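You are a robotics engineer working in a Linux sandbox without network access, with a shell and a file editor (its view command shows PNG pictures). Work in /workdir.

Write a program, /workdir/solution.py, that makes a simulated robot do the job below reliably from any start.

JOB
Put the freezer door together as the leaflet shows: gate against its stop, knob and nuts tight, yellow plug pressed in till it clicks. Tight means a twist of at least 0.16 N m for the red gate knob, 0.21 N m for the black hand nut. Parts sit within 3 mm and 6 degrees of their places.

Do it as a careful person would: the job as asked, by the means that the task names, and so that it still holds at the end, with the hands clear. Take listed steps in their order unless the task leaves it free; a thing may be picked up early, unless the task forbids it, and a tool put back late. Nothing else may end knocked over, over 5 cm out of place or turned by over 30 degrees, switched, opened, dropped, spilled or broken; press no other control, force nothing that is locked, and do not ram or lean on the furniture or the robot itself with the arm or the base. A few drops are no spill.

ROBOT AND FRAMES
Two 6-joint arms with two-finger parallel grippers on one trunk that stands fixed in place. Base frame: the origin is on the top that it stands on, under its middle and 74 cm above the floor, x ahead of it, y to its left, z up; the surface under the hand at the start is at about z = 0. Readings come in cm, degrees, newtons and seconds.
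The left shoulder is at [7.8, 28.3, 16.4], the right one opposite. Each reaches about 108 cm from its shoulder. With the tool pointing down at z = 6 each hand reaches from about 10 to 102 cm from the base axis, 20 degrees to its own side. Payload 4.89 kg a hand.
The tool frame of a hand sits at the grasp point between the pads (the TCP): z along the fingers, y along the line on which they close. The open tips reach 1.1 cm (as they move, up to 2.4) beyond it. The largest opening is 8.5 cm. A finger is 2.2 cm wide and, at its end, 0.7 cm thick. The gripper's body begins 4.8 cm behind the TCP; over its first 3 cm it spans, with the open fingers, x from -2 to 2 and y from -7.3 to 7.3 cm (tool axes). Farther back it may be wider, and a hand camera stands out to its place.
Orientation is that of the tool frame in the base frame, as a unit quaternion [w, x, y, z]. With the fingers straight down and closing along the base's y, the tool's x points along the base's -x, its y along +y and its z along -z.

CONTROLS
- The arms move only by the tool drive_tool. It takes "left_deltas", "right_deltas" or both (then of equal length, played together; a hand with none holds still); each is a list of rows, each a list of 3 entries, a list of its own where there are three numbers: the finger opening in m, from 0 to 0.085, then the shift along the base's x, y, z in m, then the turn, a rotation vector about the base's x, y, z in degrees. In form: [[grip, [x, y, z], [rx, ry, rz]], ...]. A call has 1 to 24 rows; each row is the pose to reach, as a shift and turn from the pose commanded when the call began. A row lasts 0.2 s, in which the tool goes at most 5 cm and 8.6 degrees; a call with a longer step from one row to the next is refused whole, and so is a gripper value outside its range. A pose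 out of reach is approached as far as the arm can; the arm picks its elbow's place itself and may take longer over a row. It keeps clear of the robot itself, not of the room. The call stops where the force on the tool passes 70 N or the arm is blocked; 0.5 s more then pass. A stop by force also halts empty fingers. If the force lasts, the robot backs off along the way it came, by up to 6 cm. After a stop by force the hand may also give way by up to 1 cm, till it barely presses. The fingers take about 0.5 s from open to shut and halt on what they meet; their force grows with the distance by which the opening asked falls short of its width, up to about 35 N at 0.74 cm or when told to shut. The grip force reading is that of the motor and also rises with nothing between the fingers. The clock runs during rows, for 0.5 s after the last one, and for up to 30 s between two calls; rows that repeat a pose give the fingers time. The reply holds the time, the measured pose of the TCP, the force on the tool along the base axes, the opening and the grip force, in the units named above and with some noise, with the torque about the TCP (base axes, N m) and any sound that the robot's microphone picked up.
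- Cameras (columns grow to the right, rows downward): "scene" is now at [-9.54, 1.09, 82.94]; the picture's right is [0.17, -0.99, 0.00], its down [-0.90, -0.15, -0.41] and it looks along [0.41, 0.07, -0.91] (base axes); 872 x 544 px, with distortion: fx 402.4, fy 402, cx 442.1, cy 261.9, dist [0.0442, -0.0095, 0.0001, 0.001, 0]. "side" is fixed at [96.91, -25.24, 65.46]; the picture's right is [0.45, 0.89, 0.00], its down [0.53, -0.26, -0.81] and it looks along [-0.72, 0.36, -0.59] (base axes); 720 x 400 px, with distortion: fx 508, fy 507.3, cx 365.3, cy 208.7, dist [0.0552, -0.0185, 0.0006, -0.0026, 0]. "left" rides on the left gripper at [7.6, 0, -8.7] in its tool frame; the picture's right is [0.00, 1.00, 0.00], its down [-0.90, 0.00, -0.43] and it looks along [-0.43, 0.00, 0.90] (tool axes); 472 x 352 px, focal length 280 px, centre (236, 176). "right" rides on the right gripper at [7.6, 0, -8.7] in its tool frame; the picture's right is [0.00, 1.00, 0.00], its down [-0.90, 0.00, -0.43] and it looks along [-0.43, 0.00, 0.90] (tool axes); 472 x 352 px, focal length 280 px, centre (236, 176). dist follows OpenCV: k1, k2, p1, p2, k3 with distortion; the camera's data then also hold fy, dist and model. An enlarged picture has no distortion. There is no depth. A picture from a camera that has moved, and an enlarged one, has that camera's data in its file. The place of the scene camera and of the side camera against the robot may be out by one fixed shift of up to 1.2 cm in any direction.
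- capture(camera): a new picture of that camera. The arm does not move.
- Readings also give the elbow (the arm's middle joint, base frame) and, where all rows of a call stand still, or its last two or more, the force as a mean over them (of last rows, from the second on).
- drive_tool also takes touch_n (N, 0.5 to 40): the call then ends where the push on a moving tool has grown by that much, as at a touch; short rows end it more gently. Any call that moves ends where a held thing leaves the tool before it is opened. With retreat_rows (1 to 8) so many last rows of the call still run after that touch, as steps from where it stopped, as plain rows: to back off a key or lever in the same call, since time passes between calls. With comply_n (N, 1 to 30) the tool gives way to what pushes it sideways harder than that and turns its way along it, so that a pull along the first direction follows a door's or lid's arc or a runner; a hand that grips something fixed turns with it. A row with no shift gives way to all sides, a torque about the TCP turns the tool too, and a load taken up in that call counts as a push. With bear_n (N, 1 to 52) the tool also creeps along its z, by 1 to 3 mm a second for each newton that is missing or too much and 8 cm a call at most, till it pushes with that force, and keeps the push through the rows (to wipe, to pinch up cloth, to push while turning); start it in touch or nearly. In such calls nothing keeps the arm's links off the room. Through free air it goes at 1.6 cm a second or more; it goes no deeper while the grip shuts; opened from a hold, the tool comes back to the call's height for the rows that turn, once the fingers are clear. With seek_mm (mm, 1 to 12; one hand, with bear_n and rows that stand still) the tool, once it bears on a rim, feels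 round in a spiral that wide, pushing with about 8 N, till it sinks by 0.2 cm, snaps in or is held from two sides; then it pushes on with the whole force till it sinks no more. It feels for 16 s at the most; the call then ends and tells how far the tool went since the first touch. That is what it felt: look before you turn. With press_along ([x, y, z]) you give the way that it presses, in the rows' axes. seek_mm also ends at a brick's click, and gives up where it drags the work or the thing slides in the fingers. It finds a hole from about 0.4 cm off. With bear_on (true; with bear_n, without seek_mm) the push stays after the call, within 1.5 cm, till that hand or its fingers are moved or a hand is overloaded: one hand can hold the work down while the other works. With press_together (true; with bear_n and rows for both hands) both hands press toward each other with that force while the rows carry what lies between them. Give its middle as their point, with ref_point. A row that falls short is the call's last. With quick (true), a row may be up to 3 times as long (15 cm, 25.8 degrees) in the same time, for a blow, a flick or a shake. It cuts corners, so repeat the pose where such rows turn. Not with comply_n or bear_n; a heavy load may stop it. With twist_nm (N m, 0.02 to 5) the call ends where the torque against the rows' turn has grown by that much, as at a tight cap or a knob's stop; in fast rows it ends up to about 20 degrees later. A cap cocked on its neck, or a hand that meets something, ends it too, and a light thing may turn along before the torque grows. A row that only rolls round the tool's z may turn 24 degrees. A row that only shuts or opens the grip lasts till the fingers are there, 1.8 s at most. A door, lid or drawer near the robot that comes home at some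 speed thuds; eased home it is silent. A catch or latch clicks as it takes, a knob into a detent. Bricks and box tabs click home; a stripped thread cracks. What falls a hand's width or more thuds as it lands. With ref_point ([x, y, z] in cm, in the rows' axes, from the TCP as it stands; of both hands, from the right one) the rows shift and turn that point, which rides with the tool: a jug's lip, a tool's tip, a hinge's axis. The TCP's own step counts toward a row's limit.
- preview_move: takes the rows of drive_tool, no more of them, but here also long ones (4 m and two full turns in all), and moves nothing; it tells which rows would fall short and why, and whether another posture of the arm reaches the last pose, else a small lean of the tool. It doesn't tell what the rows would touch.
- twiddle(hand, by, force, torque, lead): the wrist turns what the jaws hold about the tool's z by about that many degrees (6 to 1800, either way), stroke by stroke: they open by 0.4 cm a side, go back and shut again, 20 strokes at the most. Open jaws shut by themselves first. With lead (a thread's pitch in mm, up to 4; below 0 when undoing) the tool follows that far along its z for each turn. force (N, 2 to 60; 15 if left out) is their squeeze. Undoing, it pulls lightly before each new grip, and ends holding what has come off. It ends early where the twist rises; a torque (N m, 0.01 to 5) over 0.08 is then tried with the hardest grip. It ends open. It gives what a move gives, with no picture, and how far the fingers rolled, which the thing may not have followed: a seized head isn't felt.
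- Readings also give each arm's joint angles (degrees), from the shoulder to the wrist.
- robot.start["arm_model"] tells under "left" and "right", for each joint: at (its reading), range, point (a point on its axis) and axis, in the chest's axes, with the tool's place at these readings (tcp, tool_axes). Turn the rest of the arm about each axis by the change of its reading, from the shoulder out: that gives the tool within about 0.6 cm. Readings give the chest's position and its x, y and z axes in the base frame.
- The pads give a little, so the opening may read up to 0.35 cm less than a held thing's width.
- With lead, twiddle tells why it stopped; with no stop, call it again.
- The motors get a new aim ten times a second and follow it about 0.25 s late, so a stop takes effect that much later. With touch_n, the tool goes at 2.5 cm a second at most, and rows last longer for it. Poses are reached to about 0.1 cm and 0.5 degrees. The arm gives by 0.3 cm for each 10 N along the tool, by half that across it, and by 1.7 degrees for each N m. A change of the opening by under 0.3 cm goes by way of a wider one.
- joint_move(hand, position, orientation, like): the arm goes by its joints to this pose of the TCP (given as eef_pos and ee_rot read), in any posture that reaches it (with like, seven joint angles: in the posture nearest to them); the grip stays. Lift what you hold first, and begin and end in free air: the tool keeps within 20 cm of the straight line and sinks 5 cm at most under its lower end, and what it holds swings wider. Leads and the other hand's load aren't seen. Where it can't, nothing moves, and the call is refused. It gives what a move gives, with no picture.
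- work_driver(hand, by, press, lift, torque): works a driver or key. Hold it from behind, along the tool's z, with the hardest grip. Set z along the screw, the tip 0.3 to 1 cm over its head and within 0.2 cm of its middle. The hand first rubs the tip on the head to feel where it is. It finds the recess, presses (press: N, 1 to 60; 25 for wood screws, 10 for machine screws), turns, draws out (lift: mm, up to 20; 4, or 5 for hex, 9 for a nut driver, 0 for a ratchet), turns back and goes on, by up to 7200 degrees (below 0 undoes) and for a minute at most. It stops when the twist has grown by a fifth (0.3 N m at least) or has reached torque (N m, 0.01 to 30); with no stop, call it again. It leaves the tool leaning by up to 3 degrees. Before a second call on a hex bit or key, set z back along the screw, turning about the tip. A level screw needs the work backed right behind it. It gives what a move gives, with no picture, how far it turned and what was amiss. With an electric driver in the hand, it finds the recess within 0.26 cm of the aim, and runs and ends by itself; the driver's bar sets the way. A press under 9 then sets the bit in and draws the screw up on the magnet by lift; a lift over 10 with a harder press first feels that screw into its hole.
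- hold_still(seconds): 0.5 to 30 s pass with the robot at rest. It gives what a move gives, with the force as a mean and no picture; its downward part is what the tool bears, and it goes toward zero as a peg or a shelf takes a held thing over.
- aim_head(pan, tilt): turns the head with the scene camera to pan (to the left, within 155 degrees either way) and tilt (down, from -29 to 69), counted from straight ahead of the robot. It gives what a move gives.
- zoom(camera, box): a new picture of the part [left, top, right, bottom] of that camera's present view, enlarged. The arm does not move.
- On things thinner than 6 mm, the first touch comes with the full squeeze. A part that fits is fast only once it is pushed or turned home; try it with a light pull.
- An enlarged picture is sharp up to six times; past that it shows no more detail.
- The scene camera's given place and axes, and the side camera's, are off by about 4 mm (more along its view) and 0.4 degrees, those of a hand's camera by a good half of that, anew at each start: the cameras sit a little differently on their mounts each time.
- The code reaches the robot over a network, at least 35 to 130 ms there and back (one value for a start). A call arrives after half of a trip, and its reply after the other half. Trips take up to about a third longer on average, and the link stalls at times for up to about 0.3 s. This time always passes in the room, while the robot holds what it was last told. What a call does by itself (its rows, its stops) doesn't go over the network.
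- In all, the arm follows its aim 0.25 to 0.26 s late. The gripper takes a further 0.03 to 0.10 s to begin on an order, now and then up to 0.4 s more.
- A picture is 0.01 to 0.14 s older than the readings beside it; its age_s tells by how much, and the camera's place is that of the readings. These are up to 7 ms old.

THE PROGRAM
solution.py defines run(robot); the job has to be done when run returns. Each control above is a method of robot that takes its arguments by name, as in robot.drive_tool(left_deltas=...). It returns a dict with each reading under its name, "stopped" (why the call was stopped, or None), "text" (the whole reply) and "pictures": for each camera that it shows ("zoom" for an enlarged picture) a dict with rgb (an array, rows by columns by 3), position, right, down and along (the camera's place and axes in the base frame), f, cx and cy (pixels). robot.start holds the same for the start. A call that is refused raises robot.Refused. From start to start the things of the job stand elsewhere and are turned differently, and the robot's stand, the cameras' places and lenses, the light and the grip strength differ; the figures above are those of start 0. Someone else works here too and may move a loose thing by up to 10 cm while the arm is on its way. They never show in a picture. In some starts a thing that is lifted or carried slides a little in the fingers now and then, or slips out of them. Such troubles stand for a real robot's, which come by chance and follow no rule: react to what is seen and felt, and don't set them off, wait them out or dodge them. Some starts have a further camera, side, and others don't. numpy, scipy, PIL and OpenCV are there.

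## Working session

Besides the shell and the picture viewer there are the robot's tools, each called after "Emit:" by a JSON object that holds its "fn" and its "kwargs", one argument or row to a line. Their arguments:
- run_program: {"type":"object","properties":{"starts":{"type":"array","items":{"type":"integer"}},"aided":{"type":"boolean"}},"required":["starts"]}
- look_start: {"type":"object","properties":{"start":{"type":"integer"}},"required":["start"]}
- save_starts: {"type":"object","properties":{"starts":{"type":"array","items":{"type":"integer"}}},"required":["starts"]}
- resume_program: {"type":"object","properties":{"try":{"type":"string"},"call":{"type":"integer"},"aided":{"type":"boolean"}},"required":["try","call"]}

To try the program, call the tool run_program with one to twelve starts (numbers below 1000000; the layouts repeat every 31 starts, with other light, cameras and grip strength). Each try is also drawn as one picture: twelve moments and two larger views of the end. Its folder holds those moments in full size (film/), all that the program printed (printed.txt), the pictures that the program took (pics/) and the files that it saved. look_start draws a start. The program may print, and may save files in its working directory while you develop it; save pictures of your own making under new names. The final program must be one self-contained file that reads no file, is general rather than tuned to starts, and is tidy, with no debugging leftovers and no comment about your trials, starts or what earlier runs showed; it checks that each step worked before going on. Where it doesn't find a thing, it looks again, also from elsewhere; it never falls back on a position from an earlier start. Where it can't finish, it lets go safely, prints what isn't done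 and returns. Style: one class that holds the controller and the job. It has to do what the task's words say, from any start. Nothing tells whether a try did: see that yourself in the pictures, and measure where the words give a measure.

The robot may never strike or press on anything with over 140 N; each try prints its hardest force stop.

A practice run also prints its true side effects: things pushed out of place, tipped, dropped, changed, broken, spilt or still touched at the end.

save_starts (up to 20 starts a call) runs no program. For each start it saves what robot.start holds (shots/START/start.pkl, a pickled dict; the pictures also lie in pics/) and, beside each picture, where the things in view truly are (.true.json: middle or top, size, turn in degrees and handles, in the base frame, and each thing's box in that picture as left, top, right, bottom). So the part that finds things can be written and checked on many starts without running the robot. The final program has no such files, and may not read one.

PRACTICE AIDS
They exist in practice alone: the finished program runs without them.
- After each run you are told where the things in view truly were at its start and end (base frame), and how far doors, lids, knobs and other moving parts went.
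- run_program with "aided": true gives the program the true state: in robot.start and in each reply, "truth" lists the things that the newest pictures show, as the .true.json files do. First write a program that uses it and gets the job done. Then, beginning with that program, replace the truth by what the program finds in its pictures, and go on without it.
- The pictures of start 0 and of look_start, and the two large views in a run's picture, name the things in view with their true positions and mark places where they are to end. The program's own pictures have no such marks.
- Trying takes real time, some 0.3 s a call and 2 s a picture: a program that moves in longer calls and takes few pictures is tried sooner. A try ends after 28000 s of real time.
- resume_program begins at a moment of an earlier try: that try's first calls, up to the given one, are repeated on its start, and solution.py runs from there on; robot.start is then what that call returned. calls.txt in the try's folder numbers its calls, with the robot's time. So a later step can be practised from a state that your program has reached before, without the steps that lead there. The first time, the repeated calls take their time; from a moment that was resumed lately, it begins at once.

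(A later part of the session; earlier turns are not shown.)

```bash
cd /workdir && cat src/05_shapes.py src/07_pictures.py
```

```text
# ---------------------------------------------------------------------- shapes

def solid(rings, spacing=0.25):
    """The faces of a body given as a closed loop of rings, and points along their edges."""
    onward = np.roll(rings, -1, 0)
    corners = np.stack([rings, np.roll(rings, -1, 1), np.roll(onward, -1, 1), onward], 2)
    normals = unit(np.cross(corners[:, :, 2] - corners[:, :, 0], corners[:, :, 3] - corners[:, :, 1]))
    starts = np.concatenate([rings, rings]).reshape(-1, 3)
    spans = np.concatenate([corners[:, :, 1], onward]).reshape(-1, 3) - starts
    sides = np.concatenate([np.stack([normals, np.roll(normals, 1, axis)], 2) for axis in (0, 1)]).reshape(-1, 2, 3)
    counts = np.ceil(norm(spans, axis=1) / spacing - 0.2).astype(int)
    edge = np.repeat(np.arange(len(counts)), counts)
    share = (np.arange(len(edge)) - np.repeat(np.cumsum(counts) - counts, counts) + 0.5) / counts[edge]
    broad = norm(np.cross(corners[:, :, 2] - corners[:, :, 0], corners[:, :, 3] - corners[:, :, 1]), axis=2) > 0.01
    return starts[edge] + share[:, None] * spans[edge], unit(spans[edge]), sides[edge], corners[broad], normals[broad]


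def turned(profile, at=(0.0, 0.0), count=24, lobes=0.0, spacing=0.25):
    """A body of revolution, from its (radius, height) profile; lobes flutes what lies beyond a radius of 1.2."""
    radius, height = np.array(profile, float).T[:, :, None]
    angle = np.arange(count) * 2 * np.pi / count
    radius = np.maximum(radius, 0.001) - lobes * (radius > 1.2) * np.cos(6 * angle)
    return solid(np.stack([at[0] + radius * np.cos(angle), at[1] + radius * np.sin(angle), height + 0 * angle], 2), spacing)


def pin(x, y, radius, bottom, top, count=16):
    return turned([(0, bottom), (radius, bottom), (radius, top), (0, top)], (x, y), count)


def block(x0, x1, y0, y1, bottom, top, corner=0.0, slope=0.0, spacing=0.25):
    """A box, with rounded upright corners or with a top that falls along y."""
    angle = np.radians(np.arange(4)[:, None] * 90.0 + (np.linspace(0, 90, 5) if corner else [0.0]))
    x = (np.array([x1 - corner, x0 + corner, x0 + corner, x1 - corner])[:, None] + corner * np.cos(angle)).ravel()
    y = (np.array([y1 - corner, y1 - corner, y0 + corner, y0 + corner])[:, None] + corner * np.sin(angle)).ravel()
    lower, upper = np.c_[x, y, bottom + 0 * x], np.c_[x, y, top - slope * (y - y0)]
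    inner = [ring.mean(0) + 0.001 * (ring - ring.mean(0)) for ring in (lower, upper)]
    return solid(np.array([inner[0], lower, upper, inner[1]]), spacing)


def shape(*solids, pose=np.eye(4)):
    """Joins solids. cloud holds all of their points, points only those that can show as an edge."""
    points, tangents, sides, corners, normals = (np.concatenate(part) @ pose[:3, :3].T for part in zip(*solids))
    points, corners = points + pose[:3, 3], corners + pose[:3, 3]
    evenness = (sides[:, 0] * sides[:, 1]).sum(1)
    bent, sharp = evenness < 0.9995, evenness < 0.6
    middle = (points.min(0) + points.max(0)) / 2
    return Record(cloud=points, points=points[bent], tangents=tangents[bent], sides=sides[bent], sharp=sharp[bent],
                  skin=points[~sharp], skin_normals=sides[~sharp, 0], corners=corners, normals=normals,
                  middle=middle, radius=norm(points - middle, axis=1).max())


def both(make):
    return [make(side) for side in (1.0, -1.0)]


def strip(side, inner, outer, *rest, **options):
    return block(*sorted([side * inner, side * outer]), *rest, **options)


# The plate's frame has its origin on the bench under the disc's middle; the lugs point along -x, the filler along +y.
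STUD_X, PORT_Y, FILLER_Y, PIN_X, PIN_Y, GATE_Y, KNOB_Y = 5.3, -4.8, 8.2, 3.5, -9.8, -3.5, 3.2
PLATE_TOP = 1.7

SHAPES = {
    "plate": shape(turned([(0, 1.69), (12.0, 1.69), (12.0, 1.7), (0, 1.7)], count=120, spacing=0.7),
                   pin(0, PORT_Y, 2.72, 1.69, 1.75, 32), pin(0, FILLER_Y, 1.82, 1.69, 1.75, 32),
                   *both(lambda s: block(-14.31, -11.6, 4.5 * s - 1.1, 4.5 * s + 1.1, 1.65, 1.66, corner=0.7)),
                   *both(lambda s: pin(-13.2, 4.5 * s, 0.35, 1.69, 1.75, 10)),
                   *both(lambda s: strip(s, 2.97, 3.56, -8.0, 3.0, 3.12, 3.13, spacing=1.0)),
                   *both(lambda s: strip(s, 1.52, 2.97, -1.2, 3.0, 2.55, 2.56, spacing=0.7)),
                   block(-1.2, 1.2, -8.4, -8.1, 3.09, 3.1, spacing=0.7),
                   *both(lambda s: pin(STUD_X * s, PORT_Y, 0.38, 3.2, 8.0, 10)),
                   *both(lambda s: pin(PIN_X * s, PIN_Y, 0.29, 3.04, 3.05, 8))),
    "leaflet": shape(block(0.0, LEAFLET_LENGTH, -LEAFLET_HALF_WIDTH, LEAFLET_HALF_WIDTH, -0.01, 0.0, spacing=1.0),
                     pose=frame(axes=spin([0.0, -LEAFLET_SLOPE, 0.0]))),
    "seal": shape(turned([(2.03, 0), (2.63, 0), (2.63, 1.57), (2.03, 1.57)], count=36)),
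    "gate": shape(block(-2.9, 2.9, -4.6, 4.6, 0.0, 0.57, corner=0.35), block(-1.6, 1.6, 2.1, 4.3, 0.5, 2.58),
                  pin(0, KNOB_Y, 0.28, 2.5, 3.6, 12)),
    "knob": shape(turned([(0.3, 0), (1.05, 0), (1.46, 0.9), (1.46, 1.95), (1.07, 2.75), (0.8, 2.9), (0, 2.9), (0, 1), (0.3, 1)])),
    "bar": shape(block(-6.58, 6.58, -1.09, 1.09, 0.0, 1.2, corner=0.8), *both(lambda s: pin(STUD_X * s, 0, 0.476, -0.05, 1.25))),
    "spring": shape(turned([(0.49, 0), (0.71, 0), (0.71, 1.95), (0.49, 1.95)], count=20)),
    "nut": shape(turned([(0.435, 0), (0.75, 0), (0.75, 0.6), (1.525, 0.6), (1.525, 1.72), (0.435, 1.78)], count=36, lobes=0.08)),
    "chute": shape(block(-4.41, 4.41, -0.9, 0.9, 0.0, 0.59, corner=0.6), block(-2.4, 2.4, -0.9, -0.6, 0.5, 4.97),
                   *both(lambda s: strip(s, 2.1, 2.4, -0.6, 0.9, 0.5, 4.9, slope=0.73)),
                   *both(lambda s: pin(PIN_X * s, 0, 0.36, -0.05, 0.64, 12))),
    "neck": shape(turned([(1.5, 0), (1.75, 0), (1.75, 0.63), (2.14, 0.63), (2.14, 4.83), (1.92, 4.83), (1.92, 1.0), (1.5, 0.9)],
                         count=36)),
    "plug": shape(turned([(0, 0), (1.6, 0), (1.85, 0.7), (2.4, 0.7), (2.4, 1.07), (0.9, 1.07), (0.9, 2.62), (0, 2.65)], count=36)),
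}


def hand_boxes(opening):
    """Boxes (low and high corner, tool frame) over the hand's +y half: pad, backing, knuckle, palm, wrist, camera."""
    tip, half = tip_reach(opening), opening / 2
    return np.array([[[-1.1, half, tip - 3.8], [1.1, half + 0.7, tip]],
                     [[-1.1, half, tip - 4.4], [1.1, half + 1.4, tip - 0.7]],
                     [[-1.8, half + 0.1, tip - 6.5], [1.8, half + 3.1, tip - 4.2]],
                     [[-2.0, 0.0, -8.5], [2.0, 6.2 + 0.13 * opening, -4.8]],
                     [[-6.3, 0.0, -24.0], [4.1, 6.5, -7.5]],
                     [[2.0, 0.0, -14.0], [9.6, 2.2, -7.3]]])


def hand_gap(tool, opening, points):
    """The least distance from these points to the hand."""
    local = place(inv(tool), points)
    local = np.c_[local[:, 0], np.abs(local[:, 1]), local[:, 2]][norm(local, axis=1) < 16.0]
    boxes = hand_boxes(opening)[:, :, None]
    beyond = np.maximum(boxes[:, 0] - local, local - boxes[:, 1])
    return (norm(np.maximum(beyond, 0.0), axis=2) + np.minimum(beyond.max(2), 0.0)).min(initial=9.0)


def outline(body, eye):
    """Which of a shape's edge points show as edges from the eye, both in the shape's frame."""
    facing = np.einsum("ijk,ik->ij", body.sides, eye - body.points) > 0
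    edges = np.flatnonzero((facing[:, 0] != facing[:, 1]) | (body.sharp & facing[:, 0]))
    front = (body.normals * (eye - body.corners[:, 0])).sum(1) > 0
    rays, normals = body.corners[front] - eye, body.normals[front]
    sight = body.points[edges] - eye
    covered = (sight @ np.cross(rays, np.roll(rays, -1, 1)).transpose(1, 2, 0) < 0).all(0)
    behind = sight @ normals.T - (rays[:, 0] * normals).sum(1) < -0.03
    return edges[~(covered & behind).any(1)]


# ---------------------------------------------------------------------- pictures

def new_picture(rgb, pose, f, centre):
    """blocked marks the pixels that show the robot, something that is known already, or nothing."""
    return Record(rgb=rgb, pose=pose, f=f, centre=centre, blocked=np.zeros(rgb.shape[:2], np.uint8))


def camera_pose(shot):
    return frame(shot["position"], np.array([shot["right"], shot["down"], shot["along"]]).T)


def project(picture, points):
    seen = place(inv(picture.pose), points)
    return picture.centre + picture.f * seen[..., :2] / np.maximum(seen[..., 2:], 1.0)


def ground(picture, pixels, height):
    """Where the rays through these pixels meet a level plane."""
    rays = np.c_[(pixels - picture.centre) / picture.f, np.ones(len(pixels))] @ picture.pose[:3, :3].T
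    eye = picture.pose[:3, 3]
    return eye + rays * (height - eye[2]) / np.minimum(rays[:, 2:], -1e-3)


def sample(image, pixels, outside=0):
    pixels = np.clip(pixels, -9.0, 9000.0).astype(np.float32)
    return cv2.remap(image, pixels[..., 0], pixels[..., 1], cv2.INTER_LINEAR, borderValue=outside)


def cover(picture, points):
    """Marks the hull of these points as blocked."""
    points = points[place(inv(picture.pose), points)[:, 2] > 1.5]
    if len(points) > 2:
        hull = cv2.convexHull(np.clip(project(picture, points), -20000, 20000).round().astype(np.int32))
        cv2.fillConvexPoly(picture.blocked, hull, 255)


def cover_spheres(picture, spheres):
    ball = unit(np.array([way for way in product((-1.0, 0.0, 1.0), repeat=3) if any(way)]))
    for sphere in spheres:
        if norm(sphere[:3] - picture.pose[:3, 3]) > 2.0 * sphere[3] + 4.0:
            cover(picture, sphere[:3] + 1.15 * sphere[3] * ball)


def without(picture, things, margin=0.15):
    """A copy of the picture in which these things are blocked."""
    picture = Record(**{**vars(picture), "blocked": picture.blocked.copy()})
    for thing in things:
        body = SHAPES[thing.kind]
        cover(picture, place(thing.pose, body.cloud + margin * unit(body.cloud - body.middle)))
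    return picture


def without_edges(picture, things):
    """A copy of the picture in which only the edges of these things are blocked."""
    picture = without(picture, [])
    for thing in things:
        for pixel in edge_pixels(picture, SHAPES[thing.kind], thing.pose)[1].round().astype(int).tolist():
            cv2.circle(picture.blocked, pixel, 2, 255, -1)
    return picture


def tone(rgb):
    return np.log(rgb.astype(np.float32) + 10.0)


def mat_tone(picture):
    """The colour of the mat, which is the bluest thing in view."""
    tones = tone(picture.rgb[::6, ::6][picture.blocked[::6, ::6] == 0])
    warmth = tones[:, 0] - tones[:, 2]
    return np.median(tones[warmth <= np.percentile(warmth, 20)], 0)


def ramp(value, low, high):
    return np.clip((value - low) / (high - low), 0.0, 1.0)


def colours(rgb, mat):
    """How much each pixel looks like the mat, or like a red, a yellow or a plain part."""
    red, green, blue = np.moveaxis(tone(rgb) - mat, -1, 0)
    maps = {"red": ramp(red - green, 0.6, 0.9), "yellow": ramp(green - blue, 0.6, 0.9), "mat": ramp(red - blue, 0.32, 0.14)}
    maps["plain"] = (1.0 - maps["mat"]) * (1.0 - np.maximum(maps["red"], maps["yellow"]))
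    return maps


def crop(picture, middle, radius, half):
    """What lies within a radius of a point, as a square picture that reaches half so many pixels from its middle."""
    seen = place(inv(picture.pose), middle)
    span = int(np.clip(2 * radius * picture.f * norm(seen) / max(seen[2], 1.0) ** 2, 8, 1500))
    corner, scale = np.round(project(picture, middle) - span / 2), 2 * half / span
    rgb, blocked = (cv2.resize(cv2.warpAffine(image, np.c_[np.eye(2), -corner], (span, span), borderValue=outside),
                               (2 * half, 2 * half), interpolation=cv2.INTER_AREA if scale < 1 else cv2.INTER_LINEAR)
                    for image, outside in ((picture.rgb, 0), (picture.blocked, 255)))
    return Record(rgb=rgb, blocked=blocked, pose=picture.pose, f=picture.f * scale,
                  centre=(picture.centre - corner + 0.5) * scale - 0.5)


def evidence(picture, mat, colour):
    """Maps of how well each pixel fits an edge in eight directions, a part's colour, and the mat."""
    tones = cv2.GaussianBlur(tone(picture.rgb), (0, 0), 0.6)
    dx, dy = cv2.Sobel(tones, -1, 1, 0, scale=0.125), cv2.Sobel(tones, -1, 0, 1, scale=0.125)
    total = (dx * dx + dy * dy).sum(2) + 0.03 ** 2
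    maps = [(((dx * np.cos(angle) + dy * np.sin(angle)) ** 2).sum(2) / total) ** 3 for angle in np.arange(8) * np.pi / 8]
    shades = colours(picture.rgb, mat)
    unseen = np.array([0.35] * 8 + [0.5, 0.7])[:, None, None]
    return np.where(picture.blocked > 0, unseen, maps + [shades[colour], shades["mat"]]).astype(np.float32)


def edge_pixels(picture, body, pose):
    """A shape's visible edge points, their pixels, and the edges' normals in the picture."""
    index = outline(body, place(inv(pose), picture.pose[:3, 3]))
    pixels = project(picture, place(pose, body.points[index]))
    along = unit(project(picture, place(pose, body.points[index] + 0.01 * body.tangents[index])) - pixels)
    return body.points[index], pixels, along[:, ::-1] * [1.0, -1.0]


def template(picture, body, pose):
    """Where a shape puts edges, colour and bare mat in a picture, each as rows of (map, y, x).

    Only faces that look upward count for colour, since upright steel mirrors the mat.
    """
    _, pixels, normals = edge_pixels(picture, body, pose)
    direction = np.round(np.arctan2(normals[:, 1], normals[:, 0]) * 8 / np.pi) % 8
    corners, facing = place(pose, body.corners), body.normals @ pose[:3, :3].T
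    front = np.flatnonzero(((corners[:, 0] - picture.pose[:3, 3]) * facing).sum(1) < 0)
    front = front[np.argsort(corners[front, :, 2].max(1) + corners[front, :, 2].mean(1))]
    label = np.zeros(picture.blocked.shape, np.uint8)
    for face, upward in zip((project(picture, corners[front]) * 16).astype(np.int32), (facing[front, 2] > 0.4).tolist()):
        cv2.fillConvexPoly(label, face, 1 + upward, shift=4)
    away = cv2.distanceTransform((label == 0).astype(np.uint8), cv2.DIST_L2, 3)
    groups = [np.c_[direction, np.clip(pixels[:, ::-1].round(), 0, len(label) - 1)].astype(int),
              np.insert(np.argwhere(label == (2 if (label == 2).any() else label.max())), 0, 8, 1),
              np.insert(np.argwhere((away > 1.5) & (away < 5.0)), 0, 9, 1)]
    return [group[np.linspace(0, len(group) - 1, min(len(group), 150)).astype(int)] for group in groups]


def scorer(picture, kind, middle, shifts, detail, on_mat):
    """A function that rates a pose of a part near this middle, for each of these shifts, by what the picture shows."""
    body = SHAPES[kind]
    step = body.radius / detail
    slack = int(np.ceil(norm(shifts, axis=1).max() / step))
    view = crop(picture, middle, 1.25 * body.radius + slack * step, int(1.25 * detail) + slack)
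    maps = np.pad(evidence(view, picture.mat, PARTS[kind].colour), ((0, 0), (slack, slack), (slack, slack)), "edge")
    moved = np.clip(project(view, middle + shifts) - project(view, middle), -slack, slack).round().astype(int)[:, ::-1] + slack
    low, high = moved.min(0), moved.max(0) + 1
    windows = sliding_window_view(maps[:, low[0]:, low[1]:], high - low, (1, 2))

    def rate(pose):
        groups = template(view, body, pose)[:3 if on_mat else 2]
        if not all(len(group) for group in groups):
            return np.zeros(len(shifts))
        means = [windows[tuple(group.T)].mean(0) ** power for group, power in zip(groups, (1.0, 0.5, 1.0))]
        return np.prod(means, 0)[tuple((moved - low).T)]

    return rate


def match(pictures, kind, poses, reach, detail=22, rise=None):
    """Tries a part in poses with one middle, shifted by up to reach over the bench and up to rise above or below.

    Gives the best score and pose. Without a rise, the part is taken to lie on the mat.
    """
    step = SHAPES[kind].radius / detail
    counts = np.ceil(np.array([reach, reach, (rise or 0.0) / 2]) / step).astype(int)
    shifts = (np.indices(2 * counts + 1).reshape(3, -1).T - counts) * step * [1.0, 1.0, 2.0]
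    shifts = shifts[norm(shifts[:, :2], axis=1) <= reach + step]
    scorers = [scorer(picture, kind, place(poses[0], SHAPES[kind].middle), shifts, detail, rise is None)
               for picture in pictures]
    best = Record(kind=kind, score=0.0, pose=poses[0], on_mat=rise is None)
    for pose in poses:
        scores = np.mean([rate(pose) for rate in scorers], 0)
        if scores.max() > best.score:
            best.score, best.pose = float(scores.max()), frame(shifts[scores.argmax()]) @ pose
    return best


def nearest_edges(picture, pixels, normals, reach):
    """For each pixel, the offset along its normal to a clear edge within reach, and whether there is one."""
    offsets = np.linspace(-1.0, 1.0, 41) * (reach + 2.0)
    grid = (pixels[:, None, None] + offsets[:, None, None] * normals[:, None, None]
            + np.linspace(-2.0, 2.0, 3)[:, None] * (normals[:, ::-1] * [1.0, -1.0])[:, None, None]).reshape(len(pixels), -1, 2)
    profile = np.sqrt(sample(picture.rgb, grid).astype(np.float32) + 20.0).reshape(len(pixels), -1, 3, 3).mean(2)
    pitch = offsets[1] - offsets[0]
    slope = gaussian_filter1d(profile, max(0.8, reach / 8) / pitch, 1, order=1, mode="nearest") / pitch
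    strength = np.abs(slope[..., 0] - slope[..., 2]) + 0.5 * norm(slope, axis=2)
    peaks = (strength[:, 1:-1] >= strength[:, :-2]) & (strength[:, 1:-1] >= strength[:, 2:])
    best = (peaks * np.sqrt(strength[:, 1:-1]) * np.exp(-0.7 * (offsets[1:-1] / reach) ** 2)).argmax(1) + 1
    before, top, after = (strength[np.arange(len(best)), best + shift] for shift in (-1, 0, 1))
    found = offsets[best] + pitch * np.clip((before - after) / (2 * (before - 2 * top + after) - 1e-9), -1.0, 1.0)
    free = sample(picture.blocked, grid[:, 1::6], 255).max(1) == 0
    return found, free & (top * max(0.8, reach / 8) > 0.08) & (np.abs(found) < reach), free


def nudge(change):
    return frame(change[:3], spin(change[3:]))


def fit(pictures, kind, pose, freedom, reaches=(0.5, 0.25, 0.12, 0.07), mount_freedom=np.zeros(6)):
    """Fits a shape's edges to the pictures.

    freedom is the doubt about its pose (three shifts, three turns) along the base's axes, and mount_freedom that about
    the camera's. Gives the pose, the camera's correction, and the shares of the edges that are in view and that agree.
    """
    body, doubt, change = SHAPES[kind], np.r_[freedom, mount_freedom], np.zeros(12)
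    pivot, fitted = frame(place(pose, body.middle)), pose
    for reach in np.repeat(reaches, 2):
        slopes, errors, visible = [], [], []
        for picture in pictures:
            picture = Record(**{**vars(picture), "pose": picture.pose @ nudge(change[6:])})
            points, pixels, normals = edge_pixels(picture, body, fitted)
            seen = place(inv(picture.pose) @ fitted, points)
            scale = picture.f / norm(place(inv(picture.pose), pivot[:3, 3]))
            offsets, good, free = nearest_edges(picture, pixels, normals, max(reach * scale, 1.8))
            pull = np.c_[normals, -(normals * seen[:, :2]).sum(1) / seen[:, 2]] * picture.f / seen[:, 2:] / scale
            outer, arm = pull @ picture.pose[:3, :3].T, place(fitted, points) - pivot[:3, 3]
            slopes.append(np.c_[outer, np.radians(np.cross(arm, outer)), -pull, -np.radians(np.cross(seen, pull))][good] * doubt)
            errors.append(offsets[good] / scale)
            visible.append(free)
        slopes, errors, visible = np.vstack(slopes), np.concatenate(errors), np.concatenate(visible)
        spread, step = max(0.45 * reach, 0.8 / scale), np.zeros(12)
        for _ in range(4):
            weights = 0.3 / (spread ** 2 + (errors - slopes @ step) ** 2) ** 2 * spread ** 2
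            step = np.linalg.solve((slopes.T * weights) @ slopes + np.eye(12),
                                   (slopes.T * weights) @ errors - change / np.maximum(doubt, 1e-9))
        change = change + step * doubt
        fitted = pivot @ nudge(change[:6]) @ inv(pivot) @ pose
    agree = (np.abs(errors - slopes @ step) < max(0.05, 1.0 / scale)).sum() / max(visible.sum(), 1)
    return Record(kind=kind, pose=fitted, mount=nudge(change[6:]), seen=visible.mean(), agree=agree)


def turned_about(pose, kind, turns):
    """A part's pose, turned about its middle by each of these rotations."""
    middle = place(pose, SHAPES[kind].middle)
    return frame(middle, turns) @ frame(-middle) @ pose


def like(pose, kind, other):
    """Of the poses in which a part looks the same, the one that is turned most like another."""
    relative, period = inv(pose) @ other, PARTS[kind].period
    turn = yaw_of(relative) * (tilt_of(relative) < 20.0)
    return pose @ frame(axes=about_z(turn - wrap(turn, period) if period else turn))


def within(offset, tolerance):
    return offset is not None and norm(offset[:3, 3]) < tolerance and tilt_of(offset) < 7.0


def resting(kind, tilt):
    """A part's pose on the bench when it has tipped over so far about its x axis."""
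    pose = frame(axes=spin([tilt, 0.0, 0.0]))
    return raised(pose, -bottom_of(kind, pose)) if tilt else pose


def yaws(kind, tilt, step):
    """The turns about the vertical, in such steps, that make a part with this tilt look different."""
    return about_z(np.arange(0.0, 360.0 if tilt % 180.0 else max(PARTS[kind].period, 1.0), step))


def cell_size(kind):
    return np.clip(1.2 * SHAPES[kind].radius, 3.0, 10.0)


def inside(points, low, high):
    return ((points[..., :2] > low) & (points[..., :2] < high)).all(-1)


def seeds(picture, kind, height, low, high):
    """Places at this height, between two corners, where there is enough of a part's colour for it to be there."""
    body, thin = SHAPES[kind], max(int(picture.f / picture.pose[2, 3] / 6), 1)
    shade = colours(picture.rgb[::thin, ::thin], picture.mat)[PARTS[kind].colour] * (picture.blocked[::thin, ::thin] == 0)
    points = ground(picture, np.argwhere(shade > 0.5)[:, ::-1] * thin, height)
    points = points[inside(points, low, high)]
    _, cell, counts = np.unique(np.floor(points[:, :2] / cell_size(kind)), axis=0, return_inverse=True, return_counts=True)
    middles = np.stack([np.bincount(cell.ravel(), along) / counts for along in points.T], 1)
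    areas = counts * (thin * norm(middles - picture.pose[:3, 3], axis=1) / picture.f) ** 2
    return middles[areas > 0.05 * body.radius ** 2]


def distinct(guesses, count):
    """The best of these guesses, no two of them at the same place."""
    kept = []
    for guess in sorted(guesses, key=lambda guess: -guess.score):
        if all(norm(middle_of(guess) - middle_of(other)) > 0.6 * SHAPES[guess.kind].radius for other in kept):
            kept.append(guess)
    return kept[:count]


def settle(picture, guess, tilt):
    """A guess at a part on the bench, refined and rated anew."""
    kind, radius = guess.kind, SHAPES[guess.kind].radius
    pose = match([picture], kind, turned_about(guess.pose, kind, yaws(kind, tilt, 6.0)), 0.25 * radius, 26).pose
    pixel = norm(middle_of(guess) - picture.pose[:3, 3]) / picture.f
    pose = fit([picture], kind, pose, LEVEL, np.maximum(np.sqrt(radius) * np.array([0.2, 0.1, 0.05]), 1.5 * pixel)).pose
    score = match([picture], kind, [pose], 0.0, 36).score * (0.9 if tilt else 1.0)
    return Record(kind=kind, pose=pose, score=score, on_mat=True)


def candidates(picture, kind, low, high, tilts=(0.0,)):
    """The likeliest poses of a part on the bench between two corners, the best first."""
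    found = []
    for tilt in tilts:
        rest = Record(kind=kind, pose=resting(kind, tilt))
        rough = [match([picture], kind, turned_about(frame(seed - middle_of(rest)) @ rest.pose, kind, yaws(kind, tilt, 15.0)),
                       0.9 * cell_size(kind) + 1.0, 14) for seed in seeds(picture, kind, middle_of(rest)[2], low, high)]
        rough = [guess for guess in rough if inside(middle_of(guess), low, high)]
        found += [settle(picture, guess, tilt) for guess in distinct(rough, 6)]
    return distinct(found, 6)


def polish(pictures, kind, pose):
    """Shakes a rough pose, ever more finely, into what several pictures show."""
    radius, random = SHAPES[kind].radius, np.random.default_rng(0)
    for spread, detail in ((22.0, 12), (13.0, 16), (8.0, 20), (4.0, 24)):
        turns = spin(np.vstack([np.zeros(3), spread * random.normal(size=(60, 3))]))
        pose = match(pictures, kind, turned_about(pose, kind, turns), 3.0 * radius / detail, detail, 4.0 * radius / detail).pose
    pose = fit(pictures, kind, pose, (0.5, 0.5, 0.5, 8.0, 8.0, 8.0), (0.3, 0.2, 0.12)).pose
    if not PARTS[kind].period:
        pose = pose @ frame(axes=about_z(np.degrees(np.arctan2(-pose[2, 0], pose[2, 1]))))
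    return match(pictures, kind, [pose], 0.0, 28, 0.0)


def on_plate(pictures, kind, plate, seat):
    """The likeliest poses of a part that lies by its seat or anyhow on the plate, the best first."""
    body, is_round = SHAPES[kind], PARTS[kind].period < 90.0
    tilts = np.arange(0.0, 181.0, 30.0) if is_round else PARTS[kind].tilts
    turns = np.concatenate([yaws(kind, tilt, 24.0 if is_round else 15.0) @ spin([tilt, 0.0, 0.0]) for tilt in tilts])
    cells = [np.array([x, y, 3.6]) for x, y in product(np.arange(-12.0, 13.0, 6.0), repeat=2) if np.hypot(x, y) < 15.0]
    rough = [match(pictures, kind, turned_about(frame(place(plate, cell) - body.middle), kind, turns), 4.3, 12, 2.2)
             for cell in cells]
    flips = [np.eye(3), spin([180.0, 0.0, 0.0])][:1 + is_round]
    poses = [turned_about(guess.pose, kind, guess.pose[:3, :3] @ flip @ guess.pose[:3, :3].T)
             for guess in distinct(rough, 5) for flip in flips]
    return distinct([polish(pictures, kind, pose) for pose in [*poses, plate @ seat]], 5)


def mat_lookup(picture):
    """A function that tells for points in space how much the picture shows mat there, or NaN if it can't be seen."""
    shown = np.pad(np.where(picture.blocked > 0, np.nan, colours(picture.rgb, picture.mat)["mat"]), 1, constant_values=np.nan)
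    return lambda points: shown[tuple(np.moveaxis(
        np.clip(project(picture, points)[..., ::-1] + 1.5, 0, np.array(shown.shape) - 1).astype(int), -1, 0))]


def find_leaflet(pictures):
    """The pose of the leaflet, which faces the robot: the mat ends along its foot and the lower parts of its sides."""
    lookups, best = [mat_lookup(picture) for picture in pictures], np.array([20.0, 0.0, 0.0])
    rim = [(0.0, y, -1.0, 0.0) for y in np.linspace(-18.0, 18.0, 8)]
    rim += [(x, side * LEAFLET_HALF_WIDTH, 0.0, side) for side, x in product((1.0, -1.0), np.linspace(3.0, 12.0, 6))]
    rim, outward = np.moveaxis(np.array(rim).reshape(-1, 2, 2) @ spin([0.0, -LEAFLET_SLOPE, 0.0])[:, :2].T, 1, 0)
    for counts, pitch in (((17, 17, 22), 3.0), ((5, 5, 5), 1.0), ((5, 5, 5), 0.4)):
        grid = best + np.array(list(product(*(range(-count, count + 1) for count in counts)))) * pitch * [1.0, 1.0, 2.7]
        grid = grid[np.abs(wrap(grid[:, 2] - np.degrees(np.arctan2(grid[:, 1], grid[:, 0])))) < 75.0]
        scores = 0.0
        for on_mat in lookups:
            outer, inner, deep = (on_mat((rim + way * outward) @ about_z(-grid[:, 2]) + grid[:, None] * [1, 1, 0])
                                  for way in (1.2 * pitch, -1.2 * pitch, -10.0))
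            scores = scores + (np.nan_to_num(outer - inner) - np.nan_to_num(deep)).mean(1)
        best = grid[scores.argmax()]
    return frame(best * [1, 1, 0], about_z(best[2]))


def bench_ends(picture):
    """How far the bench reaches to the right and to the left."""
    x, y = np.meshgrid(np.arange(10.0, 50.0), np.arange(OWN_ROOM - 4.0, 90.0), indexing="ij")
    on_mat, ends = mat_lookup(picture), []
    for side in (-1.0, 1.0):
        shown = on_mat(np.stack([x, side * y, 0.0 * x], 2))
        bench = (shown > 0.5).sum(0) > np.maximum((shown < 0.5).sum(0), 3)
        ends.append(side * max(y[0, np.argmin(np.r_[bench[:-1], False])], OWN_ROOM))
    return np.array(ends)
```

```bash
cd /workdir && sed -n '40,75p' runs/031_start2/log.txt | cut -c1-420; sed -n '236,256p' runs/031_start2/calls.txt | cut -c1-200; echo; head -20 runs/031_start13/log.txt | cut -c1-300
```

```text
 211 pushed  [ 0.09 -0.26  8.11]
 215 plate   a0.79 v0.58 moved [ 0.   -0.01] 0.29
 215 inspect knob err[-0.04 -0.06 -0.05] yaw0 tilt0  t339 real495
 215 seated  knob 1 s0.75 a0.50 v1.00 [0.1  0.05 0.  ] tilt0.0
 221 look    s0.91 a1.00 v1.00 [ 3.61 26.82] err[0.01 0.02 0.  ] yaw0 tilt0
 221 PICK bar right lean0 w2.2 tilt0 
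   PREVIEW right hand would fall short: row 1 (row 1: the arm would meet the robot's body; short by 1.9 cm and 0.0 degrees; no clear posture reaches the last pose from here; it does with the tool turned by [8.0, 13.0, 0.0] degrees about the base axes)
   BALK the right hand can't get down to the bar [ 3.61 26.82  2.96] at [ 3.67 26.93 15.  ] [ 0.   0.5 -0.2] right joints allow a turn about the tool's z of: [90.0, -160.0]

 223 TROUBLE RuntimeError("the right hand can't get down to the bar") 
 231 look    s0.92 a0.96 v1.00 [ 3.62 26.77] err[ 0.02 -0.03  0.  ] yaw0 tilt0
 231 PICK bar right lean0 w2.2 tilt0 
   PREVIEW right hand would fall short: row 1 (row 1: the arm would meet the robot's body; short by 1.7 cm and 0.0 degrees; no clear posture reaches the last pose from here; it does with the tool turned by [15.0, 4.0, 0.0] degrees about the base axes)
   BALK the right hand can't get down to the bar [ 3.62 26.77  2.96] at [ 3.59 26.73 15.04] [ 0.5  0.1 -0.2] right joints allow a turn about the tool's z of: [280.0, -60.0]

 233 TROUBLE RuntimeError("the right hand can't get down to the bar") 
 238 look    s0.86 a0.95 v0.95 [ 3.56 26.75] err[-0.04 -0.05 -0.  ] yaw0 tilt0
 238 PICK bar right lean0 w2.2 tilt0 shift
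 245 gripped a0.97 [0.02 0.05 0.  ] g43 err[-0.04 -0.    0.03] yaw0 tilt0
   PREVIEW right hand would fall short: row 12, 13, 14, 15, 16, 17, 18, 19, 20 (row 12: the arm would meet the other arm; short by 2.2 cm and 2.0 degrees; another posture of the arm reaches the last pose)
   PREVIEW right hand would fall short: row 13, 14, 15, 16, 17, 18, 19, 20 (row 13: the arm would meet the other arm; short by 2.0 cm and 5.0 degrees; another posture of the arm reaches the last pose)
   250 drive r  t382 [11.31, 23.37, 14.65] yaw134.2 F [0.5, 0.1, -2.9] M [0.08, 0.06, -0.01] w 2.19 42.4 right hand out of reach, approached as far as the arm can: row 8 (row 8: the arm would meet the other arm; short by 0.4 cm and 2.0 degrees)
   BALK the right arm falls short [41.95 37.24 15.  ] at [11.31 23.37 14.65] [ 0.5  0.1 -2.9] right hand out of reach, approached as far as the arm can: row 8 (row 8: the arm would meet the other arm; short by 0.4 cm and 2.0 degrees)
right joints allow a turn about the tool's z of: [170.0, -10
 250 TROUBLE RuntimeError('the right arm falls short') 
   BALK the left arm has no clear way [18.84 13.74 67.8 ] at [24.11 52.45 71.85] [-0.1 -0.4 -0.1] right joints allow a turn about the tool's z of: [170.0, -10.0]

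 252 TROUBLE RuntimeError('the left arm has no clear way') 
   BALK the left arm has no clear way [18.84 13.74 67.8 ] at [24.11 52.45 71.85] [-0.7  0.  -0.7] right joints allow a turn about the tool's z of: [170.0, -10.0]

 254 TROUBLE RuntimeError('the left arm has no clear way') 
   BALK the left arm has no clear way [18.84 13.74 67.8 ] at [24.11 52.45 71.85] [-0.5 -0.1 -0.5] right joints allow a turn about the tool's z of: [170.0, -10.0]

 256 TROUBLE RuntimeError('the left arm has no clear way') 
   BALK the left arm has no clear way [18.84 13.74 67.8 ] at [24.11 52.45 71.85] [-0.8 -0.3 -0.4] right joints allow a turn about the tool's z of: [170.0, -10.0]

236 368.5 s preview_move
237 369.6 s drive_tool
238 369.7 s zoom
239 370.8 s drive_tool
240 370.9 s preview_move
241 372.4 s drive_tool
242 373.4 s drive_tool
243 375.4 s drive_tool
244 376.6 s drive_tool
245 376.8 s zoom
246 378.4 s drive_tool
247 379.1 s preview_move
248 379.2 s preview_move
249 379.6 s preview_move
250 382.0 s drive_tool
251 383.2 s drive_tool
252 384.4 s drive_tool
253 392.0 s drive_tool
254 393.2 s drive_tool
255 402.7 s drive_tool
256 404.0 s drive_tool

  25 calib   a0.84 [ 0.17  0.16 -0.67]
  39 calib   a0.87 [-0.04  0.29 -0.23]
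survey ends [-72.  59.] shift [0.03 0.49] [] [] []
  42 look    s0.81 a0.87 v1.00 [22.48 35.99] err[-0.02 -0.01 -0.02] yaw0 tilt0
  42 PICK seal right lean0 w0.9 tilt0 
  49 gripped a0.79 [-0.05  0.02  0.  ] g36 err[ 0.01  0.07 -0.01] yaw0 tilt0
  53 load    [z -0.57 a0.67] a0.83 v0.49 d [-0.02 -0.   -0.49] [-0.06 -3.29 -0.  ] w 0.84 err[ 0.05 -0.11 -0.51] yaw0 tilt0
  53 plate   a0.90 v0.55 moved [-0.03 -0.04] -0.10
  57 touched [ 0.06 -0.04  0.58] z1.58 [ 0.7 -1.1 -0.9]
  58 sought  [ 0.02 -0.01  0.34] z1.34 [-0.2 -1.3  7.1] 
  59 TROUBLE RuntimeError('the seal does not go in') 
  62 TROUBLE RuntimeError("the seal can't be seated in this grip") 
  76 look    s0.86 a0.87 v1.00 [24.06 35.88] err[-0.04 -0.02 -0.01] yaw0 tilt0
  76 PICK seal right lean0 w0.9 tilt0 
  82 gripped a0.67 [-0.13  0.05 -0.  ] g36 err[-0.02 -0.04 -0.12] yaw0 tilt3
  86 load    [z 0.01 a0.66] a0.69 v0.52 d [-0.02 -0.01  0.03] [-0.03 -3.26 -0.  ] w 0.84 err[ 0.09 -0.07 -0.12] yaw0 tilt3
  86 plate   a0.89 v0.55 moved [0.04 0.02] -0.07
  90 touched [-0.02  0.02 -0.02] z0.98 [-0.3  0.1  0.4]
  95 plate   a0.84 v0.57 moved [ 0.   -0.02] 0.06
  95 inspect seal err[ 0.03 -0.14 -0.01] yaw0 tilt0  t154 real257
```

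View /workdir/runs/031_start2/film.png

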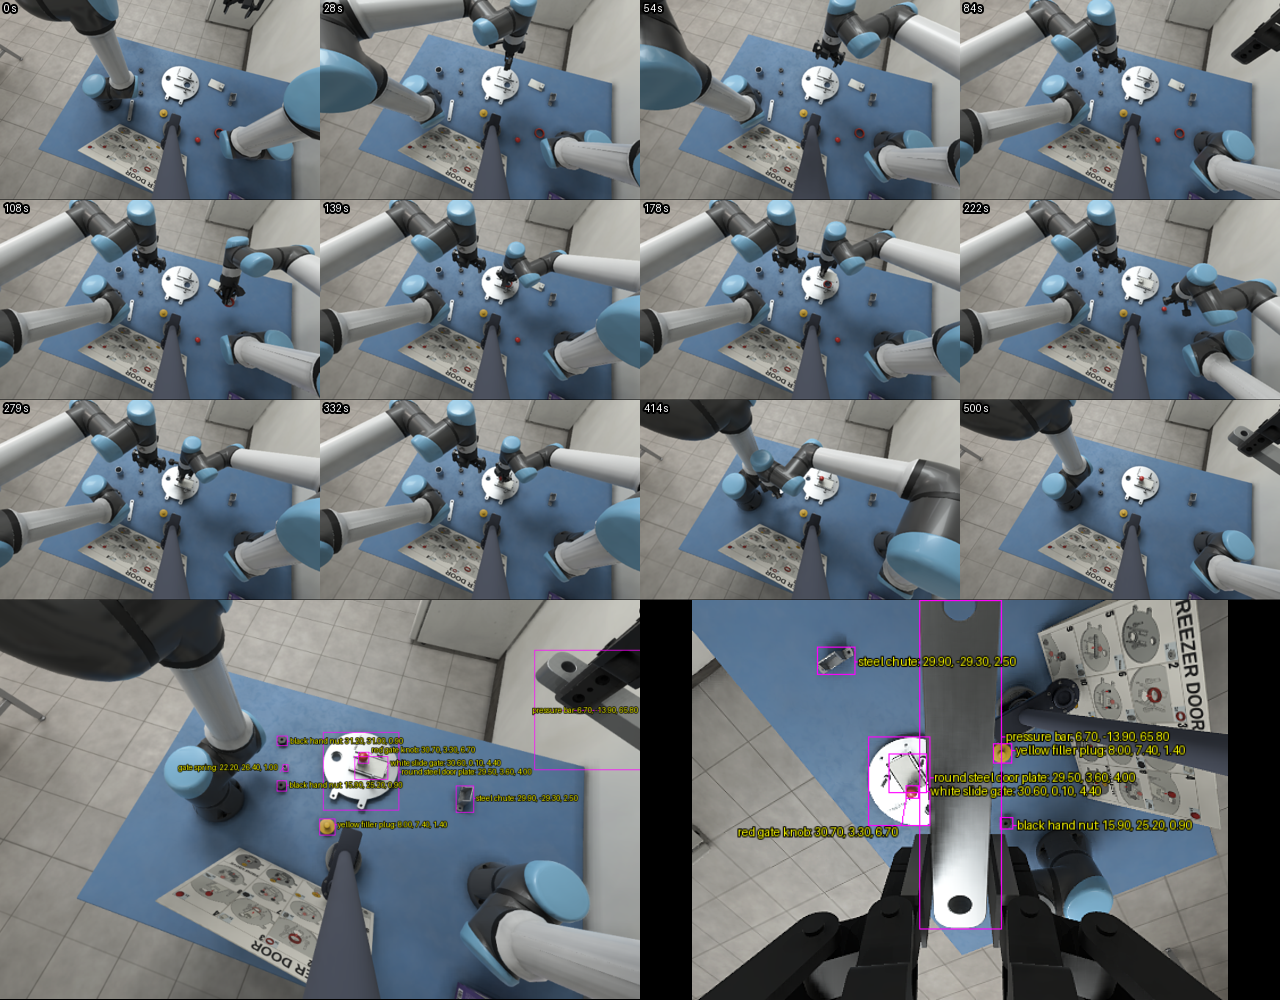

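```bash
cd /workdir && grep -h -A1 "PREVIEW" runs/02[7-9]_*/log.txt runs/03*_*/log.txt | grep -v "^--" | grep -E "PREVIEW" | sed -E 's/.*PREVIEW //; s/fall short: row [0-9, ]*//' | cut -c1-130 | sed -E 's/row [0-9]+: //; s/short by.*//' | sort | uniq -c; cat lib.py | head -40; cat ghost.py
```

```text
      1 left hand would (the arm would meet the other arm; 
     11 left hand would (the arm would meet the robot's body; 
      2 right hand would (the arm would meet the other arm; 
      8 right hand would (the arm would meet the robot's body; 
import glob,pickle,time,sys,json
exec(''.join(open(f).read() for f in sorted(glob.glob('/workdir/src/[0-8]*.py'))))
np.set_printoptions(precision=2, suppress=True, linewidth=170)
def true_pose(t):
    k=t['name'].split()[-1]; c=np.array([*t['centre'][:2],0.])
    if k=='plate': return k,frame(c+about_z(t['yaw'])@[1.2,0,0],about_z(t['yaw']))
    if k=='leaflet': a=t['yaw']+90; return k,frame(c-9.65*about_z(a)[:,0],about_z(a))
    return k,frame(c,about_z(t['yaw']))
def offline(s):
    from truth import truth
    st=pickle.load(open(f'/workdir/shots/{s}/start.pkl','rb')); j=DoorAssembler(Record(start=st))
    j.leaflet=None
    for t in truth(s):
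        k,P=true_pose(t)
        if k=='plate': j.plate=P
        elif k=='leaflet': j.leaflet=P
        elif k!='carton': j.loose.append(Record(kind=k,pose=P,on_mat=True))
    if j.leaflet is None: j.leaflet=find_leaflet([j.first_picture()])
    return j
def load(f):
    f=f.replace('.jpg','.pkl'); d=pickle.load(open(f,'rb')); d['blocked']=(cv2.imdecode(d['blocked'],0)>0).astype(np.uint8)*255
    p=Record(**d,rgb=cv2.imread(f.replace('.pkl','.jpg'))[:,:,::-1].copy(),file=f); p.mat=mat_tone(p); return p
def ortho(p,x=(-45,95),y=(-100,100),res=.25,z=0,grid=10):
    X,Y=np.meshgrid(np.arange(x[1],x[0],-res),np.arange(y[1],y[0],-res),indexing='ij'); q=project(p,np.stack([X,Y,z+0*X],2)).astype(np.float32)
    rgb=p.rgb.copy(); rgb[p.blocked>0]//=2
    o=cv2.remap(rgb,q[...,0],q[...,1],cv2.INTER_LINEAR)[:,:,::-1].copy()
    if grid: o[(np.abs(wrap(X,grid))<res*1.1)&(np.abs(wrap(Y,grid))<res*1.1)]=(0,255,255)
    return o
def draw(p,things,im=None,col=(0,255,255),sc=1):
    if im is None:
        im=p.rgb[:,:,::-1].copy(); im[p.blocked>0]//=2; im=cv2.resize(im,None,fx=sc,fy=sc,interpolation=cv2.INTER_CUBIC)
    for t in things:
        for u in (edge_pixels(p,SHAPES[t.kind],t.pose)[1]+.5)*sc-.5:
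            if np.abs(u).max()<5000: cv2.circle(im,(int(u[0]*16),int(u[1]*16)),12,col,-1,cv2.LINE_AA,4)
    return im
def perr(kind,A,B):
    per=PARTS[kind].period; return (A-B)[:2,3],(wrap(yaw_of(A)-yaw_of(B),per) if per else 0.)
from lib import *
W=pickle.load(open('/workdir/walls.pkl','rb'))
class Ghost(DoorAssembler):
    """perfect motion, no physics: tests the planning"""
    def __init__(s,n,seed=None):
        o=offline(n); super().__init__(o.robot); s.leaflet,s.plate,s.loose=o.leaflet,o.plate,o.loose; s.n=n
        s.P={h:DoorAssembler.pose(s,h) for h in HANDS}; s.nrows=0; s.out=[]; s.wall=99
        for k in dict.fromkeys(st.kind for st in STEPS):
            for _ in range(s.missing(k)): s.loose.append(Record(kind=k,pose=frame(s.free_places(k,np.array([30,-30.,0]))[0]),on_mat=True))
        if seed is not None:
            r=np.random.default_rng(seed)
            for p in s.loose:
                for _ in range(30):
                    q=frame([*r.uniform(-7,7,2),0])@turned_about(p.pose,p.kind,about_z(r.uniform(-180,180))); c=q[:2,3]; R=SHAPES[p.kind].radius
                    if all(norm(c-t.pose[:2,3])>R+SHAPES[t.kind].radius+1 for t in s.things() if t is not p) and min(norm(c-[6,42]),norm(c-[6,-42]))>10+R and norm(c)>8+R and c[0]>0 and s.leaflet_gap(np.array([[[*c,2,R]]]))[0]>3 and abs(c[1])<46: p.pose=q; break
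    def pose(s,h): return s.P[h]
    def width(s,h): return s.opening[h]
    def in_reach(s,*a): return True
    def stay(s,*a,**k): pass
    def follow(s,h,poses,hold=0,**k):
        s.P[h]=poses[-1]; s.nrows+=len(poses); w=joined(arm_spheres(h,postures_of(h,poses))[0])[:,5:]
        s.wall=min(s.wall,(W[s.n][1]-w[...,1]-w[...,3]).min(),(w[...,1]-w[...,3]-W[s.n][0]).min())
    def look_at(s,h,p): return True
    def search(s,*a): pass
    def hand_picture(s,*a): return None
    def measure_load(s,p): pass
    def pick(s,way,part):
        s.P[way.hand]=s.above(way.tool); s.load=way; s.forget(part)
        l=way.lean; s.out.append(way.hand[0]+(f'{l:.0f}' if l else ''))
    def go(s):
        e0=''
        for h in HANDS: s.park(h)
        s.ends=W[s.n].copy(); s.out.append(f'{e0}{s.ends}')
        for h in HANDS:
            over=postures_of(h,frame(s.plate[:3,3]+17*UP,tool_axes(0.))[None])[0]; n=0
            for roll,rise in ((-120.,0.),(-40.,8.),(40.,0.),(120.,8.)):
                q=over+[0,0,rise,roll-over[3],0,0]
                if len(s.making_way(h,q[None])): s.travel(h,tool_poses(h,q[None])[0]); n+=1
            if n<4: s.out.append(f'{h} views {n}')
        for st in STEPS:
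            try:
                s.fetch(st); h=s.load.hand; t=s.seating(st,s.load,-.9); s.travel(h,s.above(t),[t])
                if st.twist:
                    s.P[h]=t; s.load=None; lo,hi=s.roll_range(h,t); s.P[h]=s.above(t)
                    if hi-lo<250: s.out.append(f'roll{hi-lo:.0f}')
            except RuntimeError as e:
                P=[p for p in s.loose if p.kind==st.kind]; s.out.append(f'<{st.name} {P[0].pose[:2,3].round() if P else ""}: {e}>')
                if s.load is None and P: s.forget(P[0])
            s.load=None; s.fitted.append(Record(kind=st.kind,pose=st.seat))
        for h in HANDS: s.park(h)
if __name__=='__main__':
    seed=None if sys.argv[1]=='-' else int(sys.argv[1])
    for n in map(int,sys.argv[2:]):
        g=Ghost(n,None if seed is None else seed*100+n); t0=time.time()
        try: g.go()
        except RuntimeError as e: g.out.append(f'FAIL {e}')
        print(n,*g.out,'rows',g.nrows,'wall%.1f'%g.wall,'%.0fs'%(time.time()-t0),flush=True)
```

```bash
cd /workdir && for s in 13 19 14 20; do echo == $s; grep -B7 -A3 -E "does not go in|did not close|does not sit" runs/031_start$s/log.txt | cut -c1-230; done
```

```text
== 13
  42 look    s0.81 a0.87 v1.00 [22.48 35.99] err[-0.02 -0.01 -0.02] yaw0 tilt0
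  42 PICK seal right lean0 w0.9 tilt0 
  49 gripped a0.79 [-0.05  0.02  0.  ] g36 err[ 0.01  0.07 -0.01] yaw0 tilt0
  53 load    [z -0.57 a0.67] a0.83 v0.49 d [-0.02 -0.   -0.49] [-0.06 -3.29 -0.  ] w 0.84 err[ 0.05 -0.11 -0.51] yaw0 tilt0
  53 plate   a0.90 v0.55 moved [-0.03 -0.04] -0.10
  57 touched [ 0.06 -0.04  0.58] z1.58 [ 0.7 -1.1 -0.9]
  58 sought  [ 0.02 -0.01  0.34] z1.34 [-0.2 -1.3  7.1] 
  59 TROUBLE RuntimeError('the seal does not go in') 
  62 TROUBLE RuntimeError("the seal can't be seated in this grip") 
  76 look    s0.86 a0.87 v1.00 [24.06 35.88] err[-0.04 -0.02 -0.01] yaw0 tilt0
  76 PICK seal right lean0 w0.9 tilt0 
--
 237 touched [ 0.04 -0.06  4.72] z7.96 [ 0.4 -0.5 -2.5]
 238 sought  [-0.04 -0.04 -0.03] z3.21 [-0.6  0.3 -2.2] ): it sank and bears again, or is held from two sides; the commanded pose is now t
 244 plate   a0.83 v0.44 moved [0.05 0.  ] 0.32
 244 inspect bar err[0.07 0.08 0.04] yaw0 tilt0  t390 real553
 244 seated  bar 1 s0.64 a0.89 v1.00 [-0.11  0.03  0.  ] tilt0.0
 249 look    s0.65 a0.90 v1.00 [ 27.19 -24.51] err[ 0.09 -0.01 -0.02] yaw0 tilt0
 249 PICK spring left lean0 w1.4 tilt0 
 254 TROUBLE RuntimeError('the fingers did not close on the spring') 
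 263 look    s0.47 a0.80 v0.94 [ 29.9  -32.79] err[ 0.1  -0.09 -0.03] yaw0 tilt0
 266 look    s0.59 a0.86 v1.00 [ 29.85 -32.73] err[ 0.05 -0.03 -0.02] yaw0 tilt0
 266 PICK spring left lean0 w1.4 tilt0 
== 19
 143 pushed  [-0.01 -0.22  8.48]
(300 F1 g14 M-0.01) (601 F3 g15 M0.00) (901 F3 g16 M-0.02) (1200 F3 g15 M0.01) (1501 F1 g16 M0.00) (1800 F1 g15 M-0.01) (2100 F3 g16 M0.02) (2148 F2 g15 M-0.08)  185 twists  [0.   0.04 0.09 0.12 0.1  0.18 0.16 0.23 0.2  0.23 0.26 
 186 pushed  [-0.06 -0.32  8.04]
 190 plate   a0.90 v0.59 moved [ 0.01 -0.01] -0.07
 190 inspect knob err[-0.09  0.   -0.05] yaw0 tilt0  t284 real413
 190 seated  knob 1 s0.82 a0.44 v1.00 [0.13 0.09 0.  ] tilt0.0
 203 seated  knob 4 s0.72 a0.52 v1.00 [ 0.13  0.06 -0.2 ] tilt0.5
 203 TROUBLE RuntimeError('the knob does not sit in its place') 
 216 pushed  [-0.09 -0.38  8.77]
(3 F2 g15 M-0.18)  228 twists  [0.   0.27 0.23 0.27 0.27]
 229 pushed  [ 0.   -0.26  8.18]
== 14
 461 plate   a0.84 v0.41 moved [0.03 0.04] -0.10
 466 touched [-0.02  0.01 -0.02] z1.03 [-0.1  0.2  0.3]
 471 plate   a0.81 v0.30 moved [ 0.02 -0.02] 0.02
 471 inspect neck err[ 0.07 -0.   -0.04] yaw0 tilt0  t746 real1083
 471 seated  neck 1 s0.71 a0.84 v1.00 [ 0.03 -0.02  0.  ] tilt0.0
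 474 look    s0.84 a0.82 v1.00 [ 34.35 -26.57] err[ 0.05  0.03 -0.08] yaw0 tilt0
 474 PICK plug right lean0 w1.8 tilt0 
 479 TROUBLE RuntimeError('the fingers did not close on the plug') 
 487 look    s0.27 a1.00 v0.16 [ 27.18 -24.09] err[-0.02  0.01 -0.08] yaw0 tilt0
 488 look    s0.80 a0.87 v1.00 [ 27.18 -24.08] err[-0.02  0.02 -0.08] yaw0 tilt0
 491 look    s0.86 a0.84 v1.00 [ 27.21 -24.12] err[ 0.01 -0.02 -0.08] yaw0 tilt0
== 20
 182 pushed  [ 0.03 -0.33  8.06]
 186 plate   a0.85 v0.52 moved [-0.01  0.03] 0.07
 186 inspect knob err[-0.12  0.04 -0.05] yaw0 tilt0  t282 real418
 186 seated  knob 1 s0.81 a0.58 v1.00 [-0.09  0.15  0.  ] tilt0.0
 199 seated  knob 4 s0.77 a0.71 v1.00 [ 0.   -0.01 -0.1 ] tilt1.7
 202 look    s0.87 a1.00 v1.00 [ 27.71 -21.31] err[ 0.01 -0.01 -0.  ] yaw-0 tilt0
 202 PICK bar right lean0 w2.2 tilt0 
 209 TROUBLE RuntimeError('the fingers did not close on the bar') 
 217 look    s0.52 a0.99 v0.65 [ 18.95 -20.07] err[-0.05  0.03 -0.  ] yaw0 tilt0
 222 look    s0.88 a1.00 v1.00 [ 18.96 -20.13] err[-0.04 -0.03  0.  ] yaw0 tilt0
 222 PICK bar left lean0 w2.2 tilt0 
```

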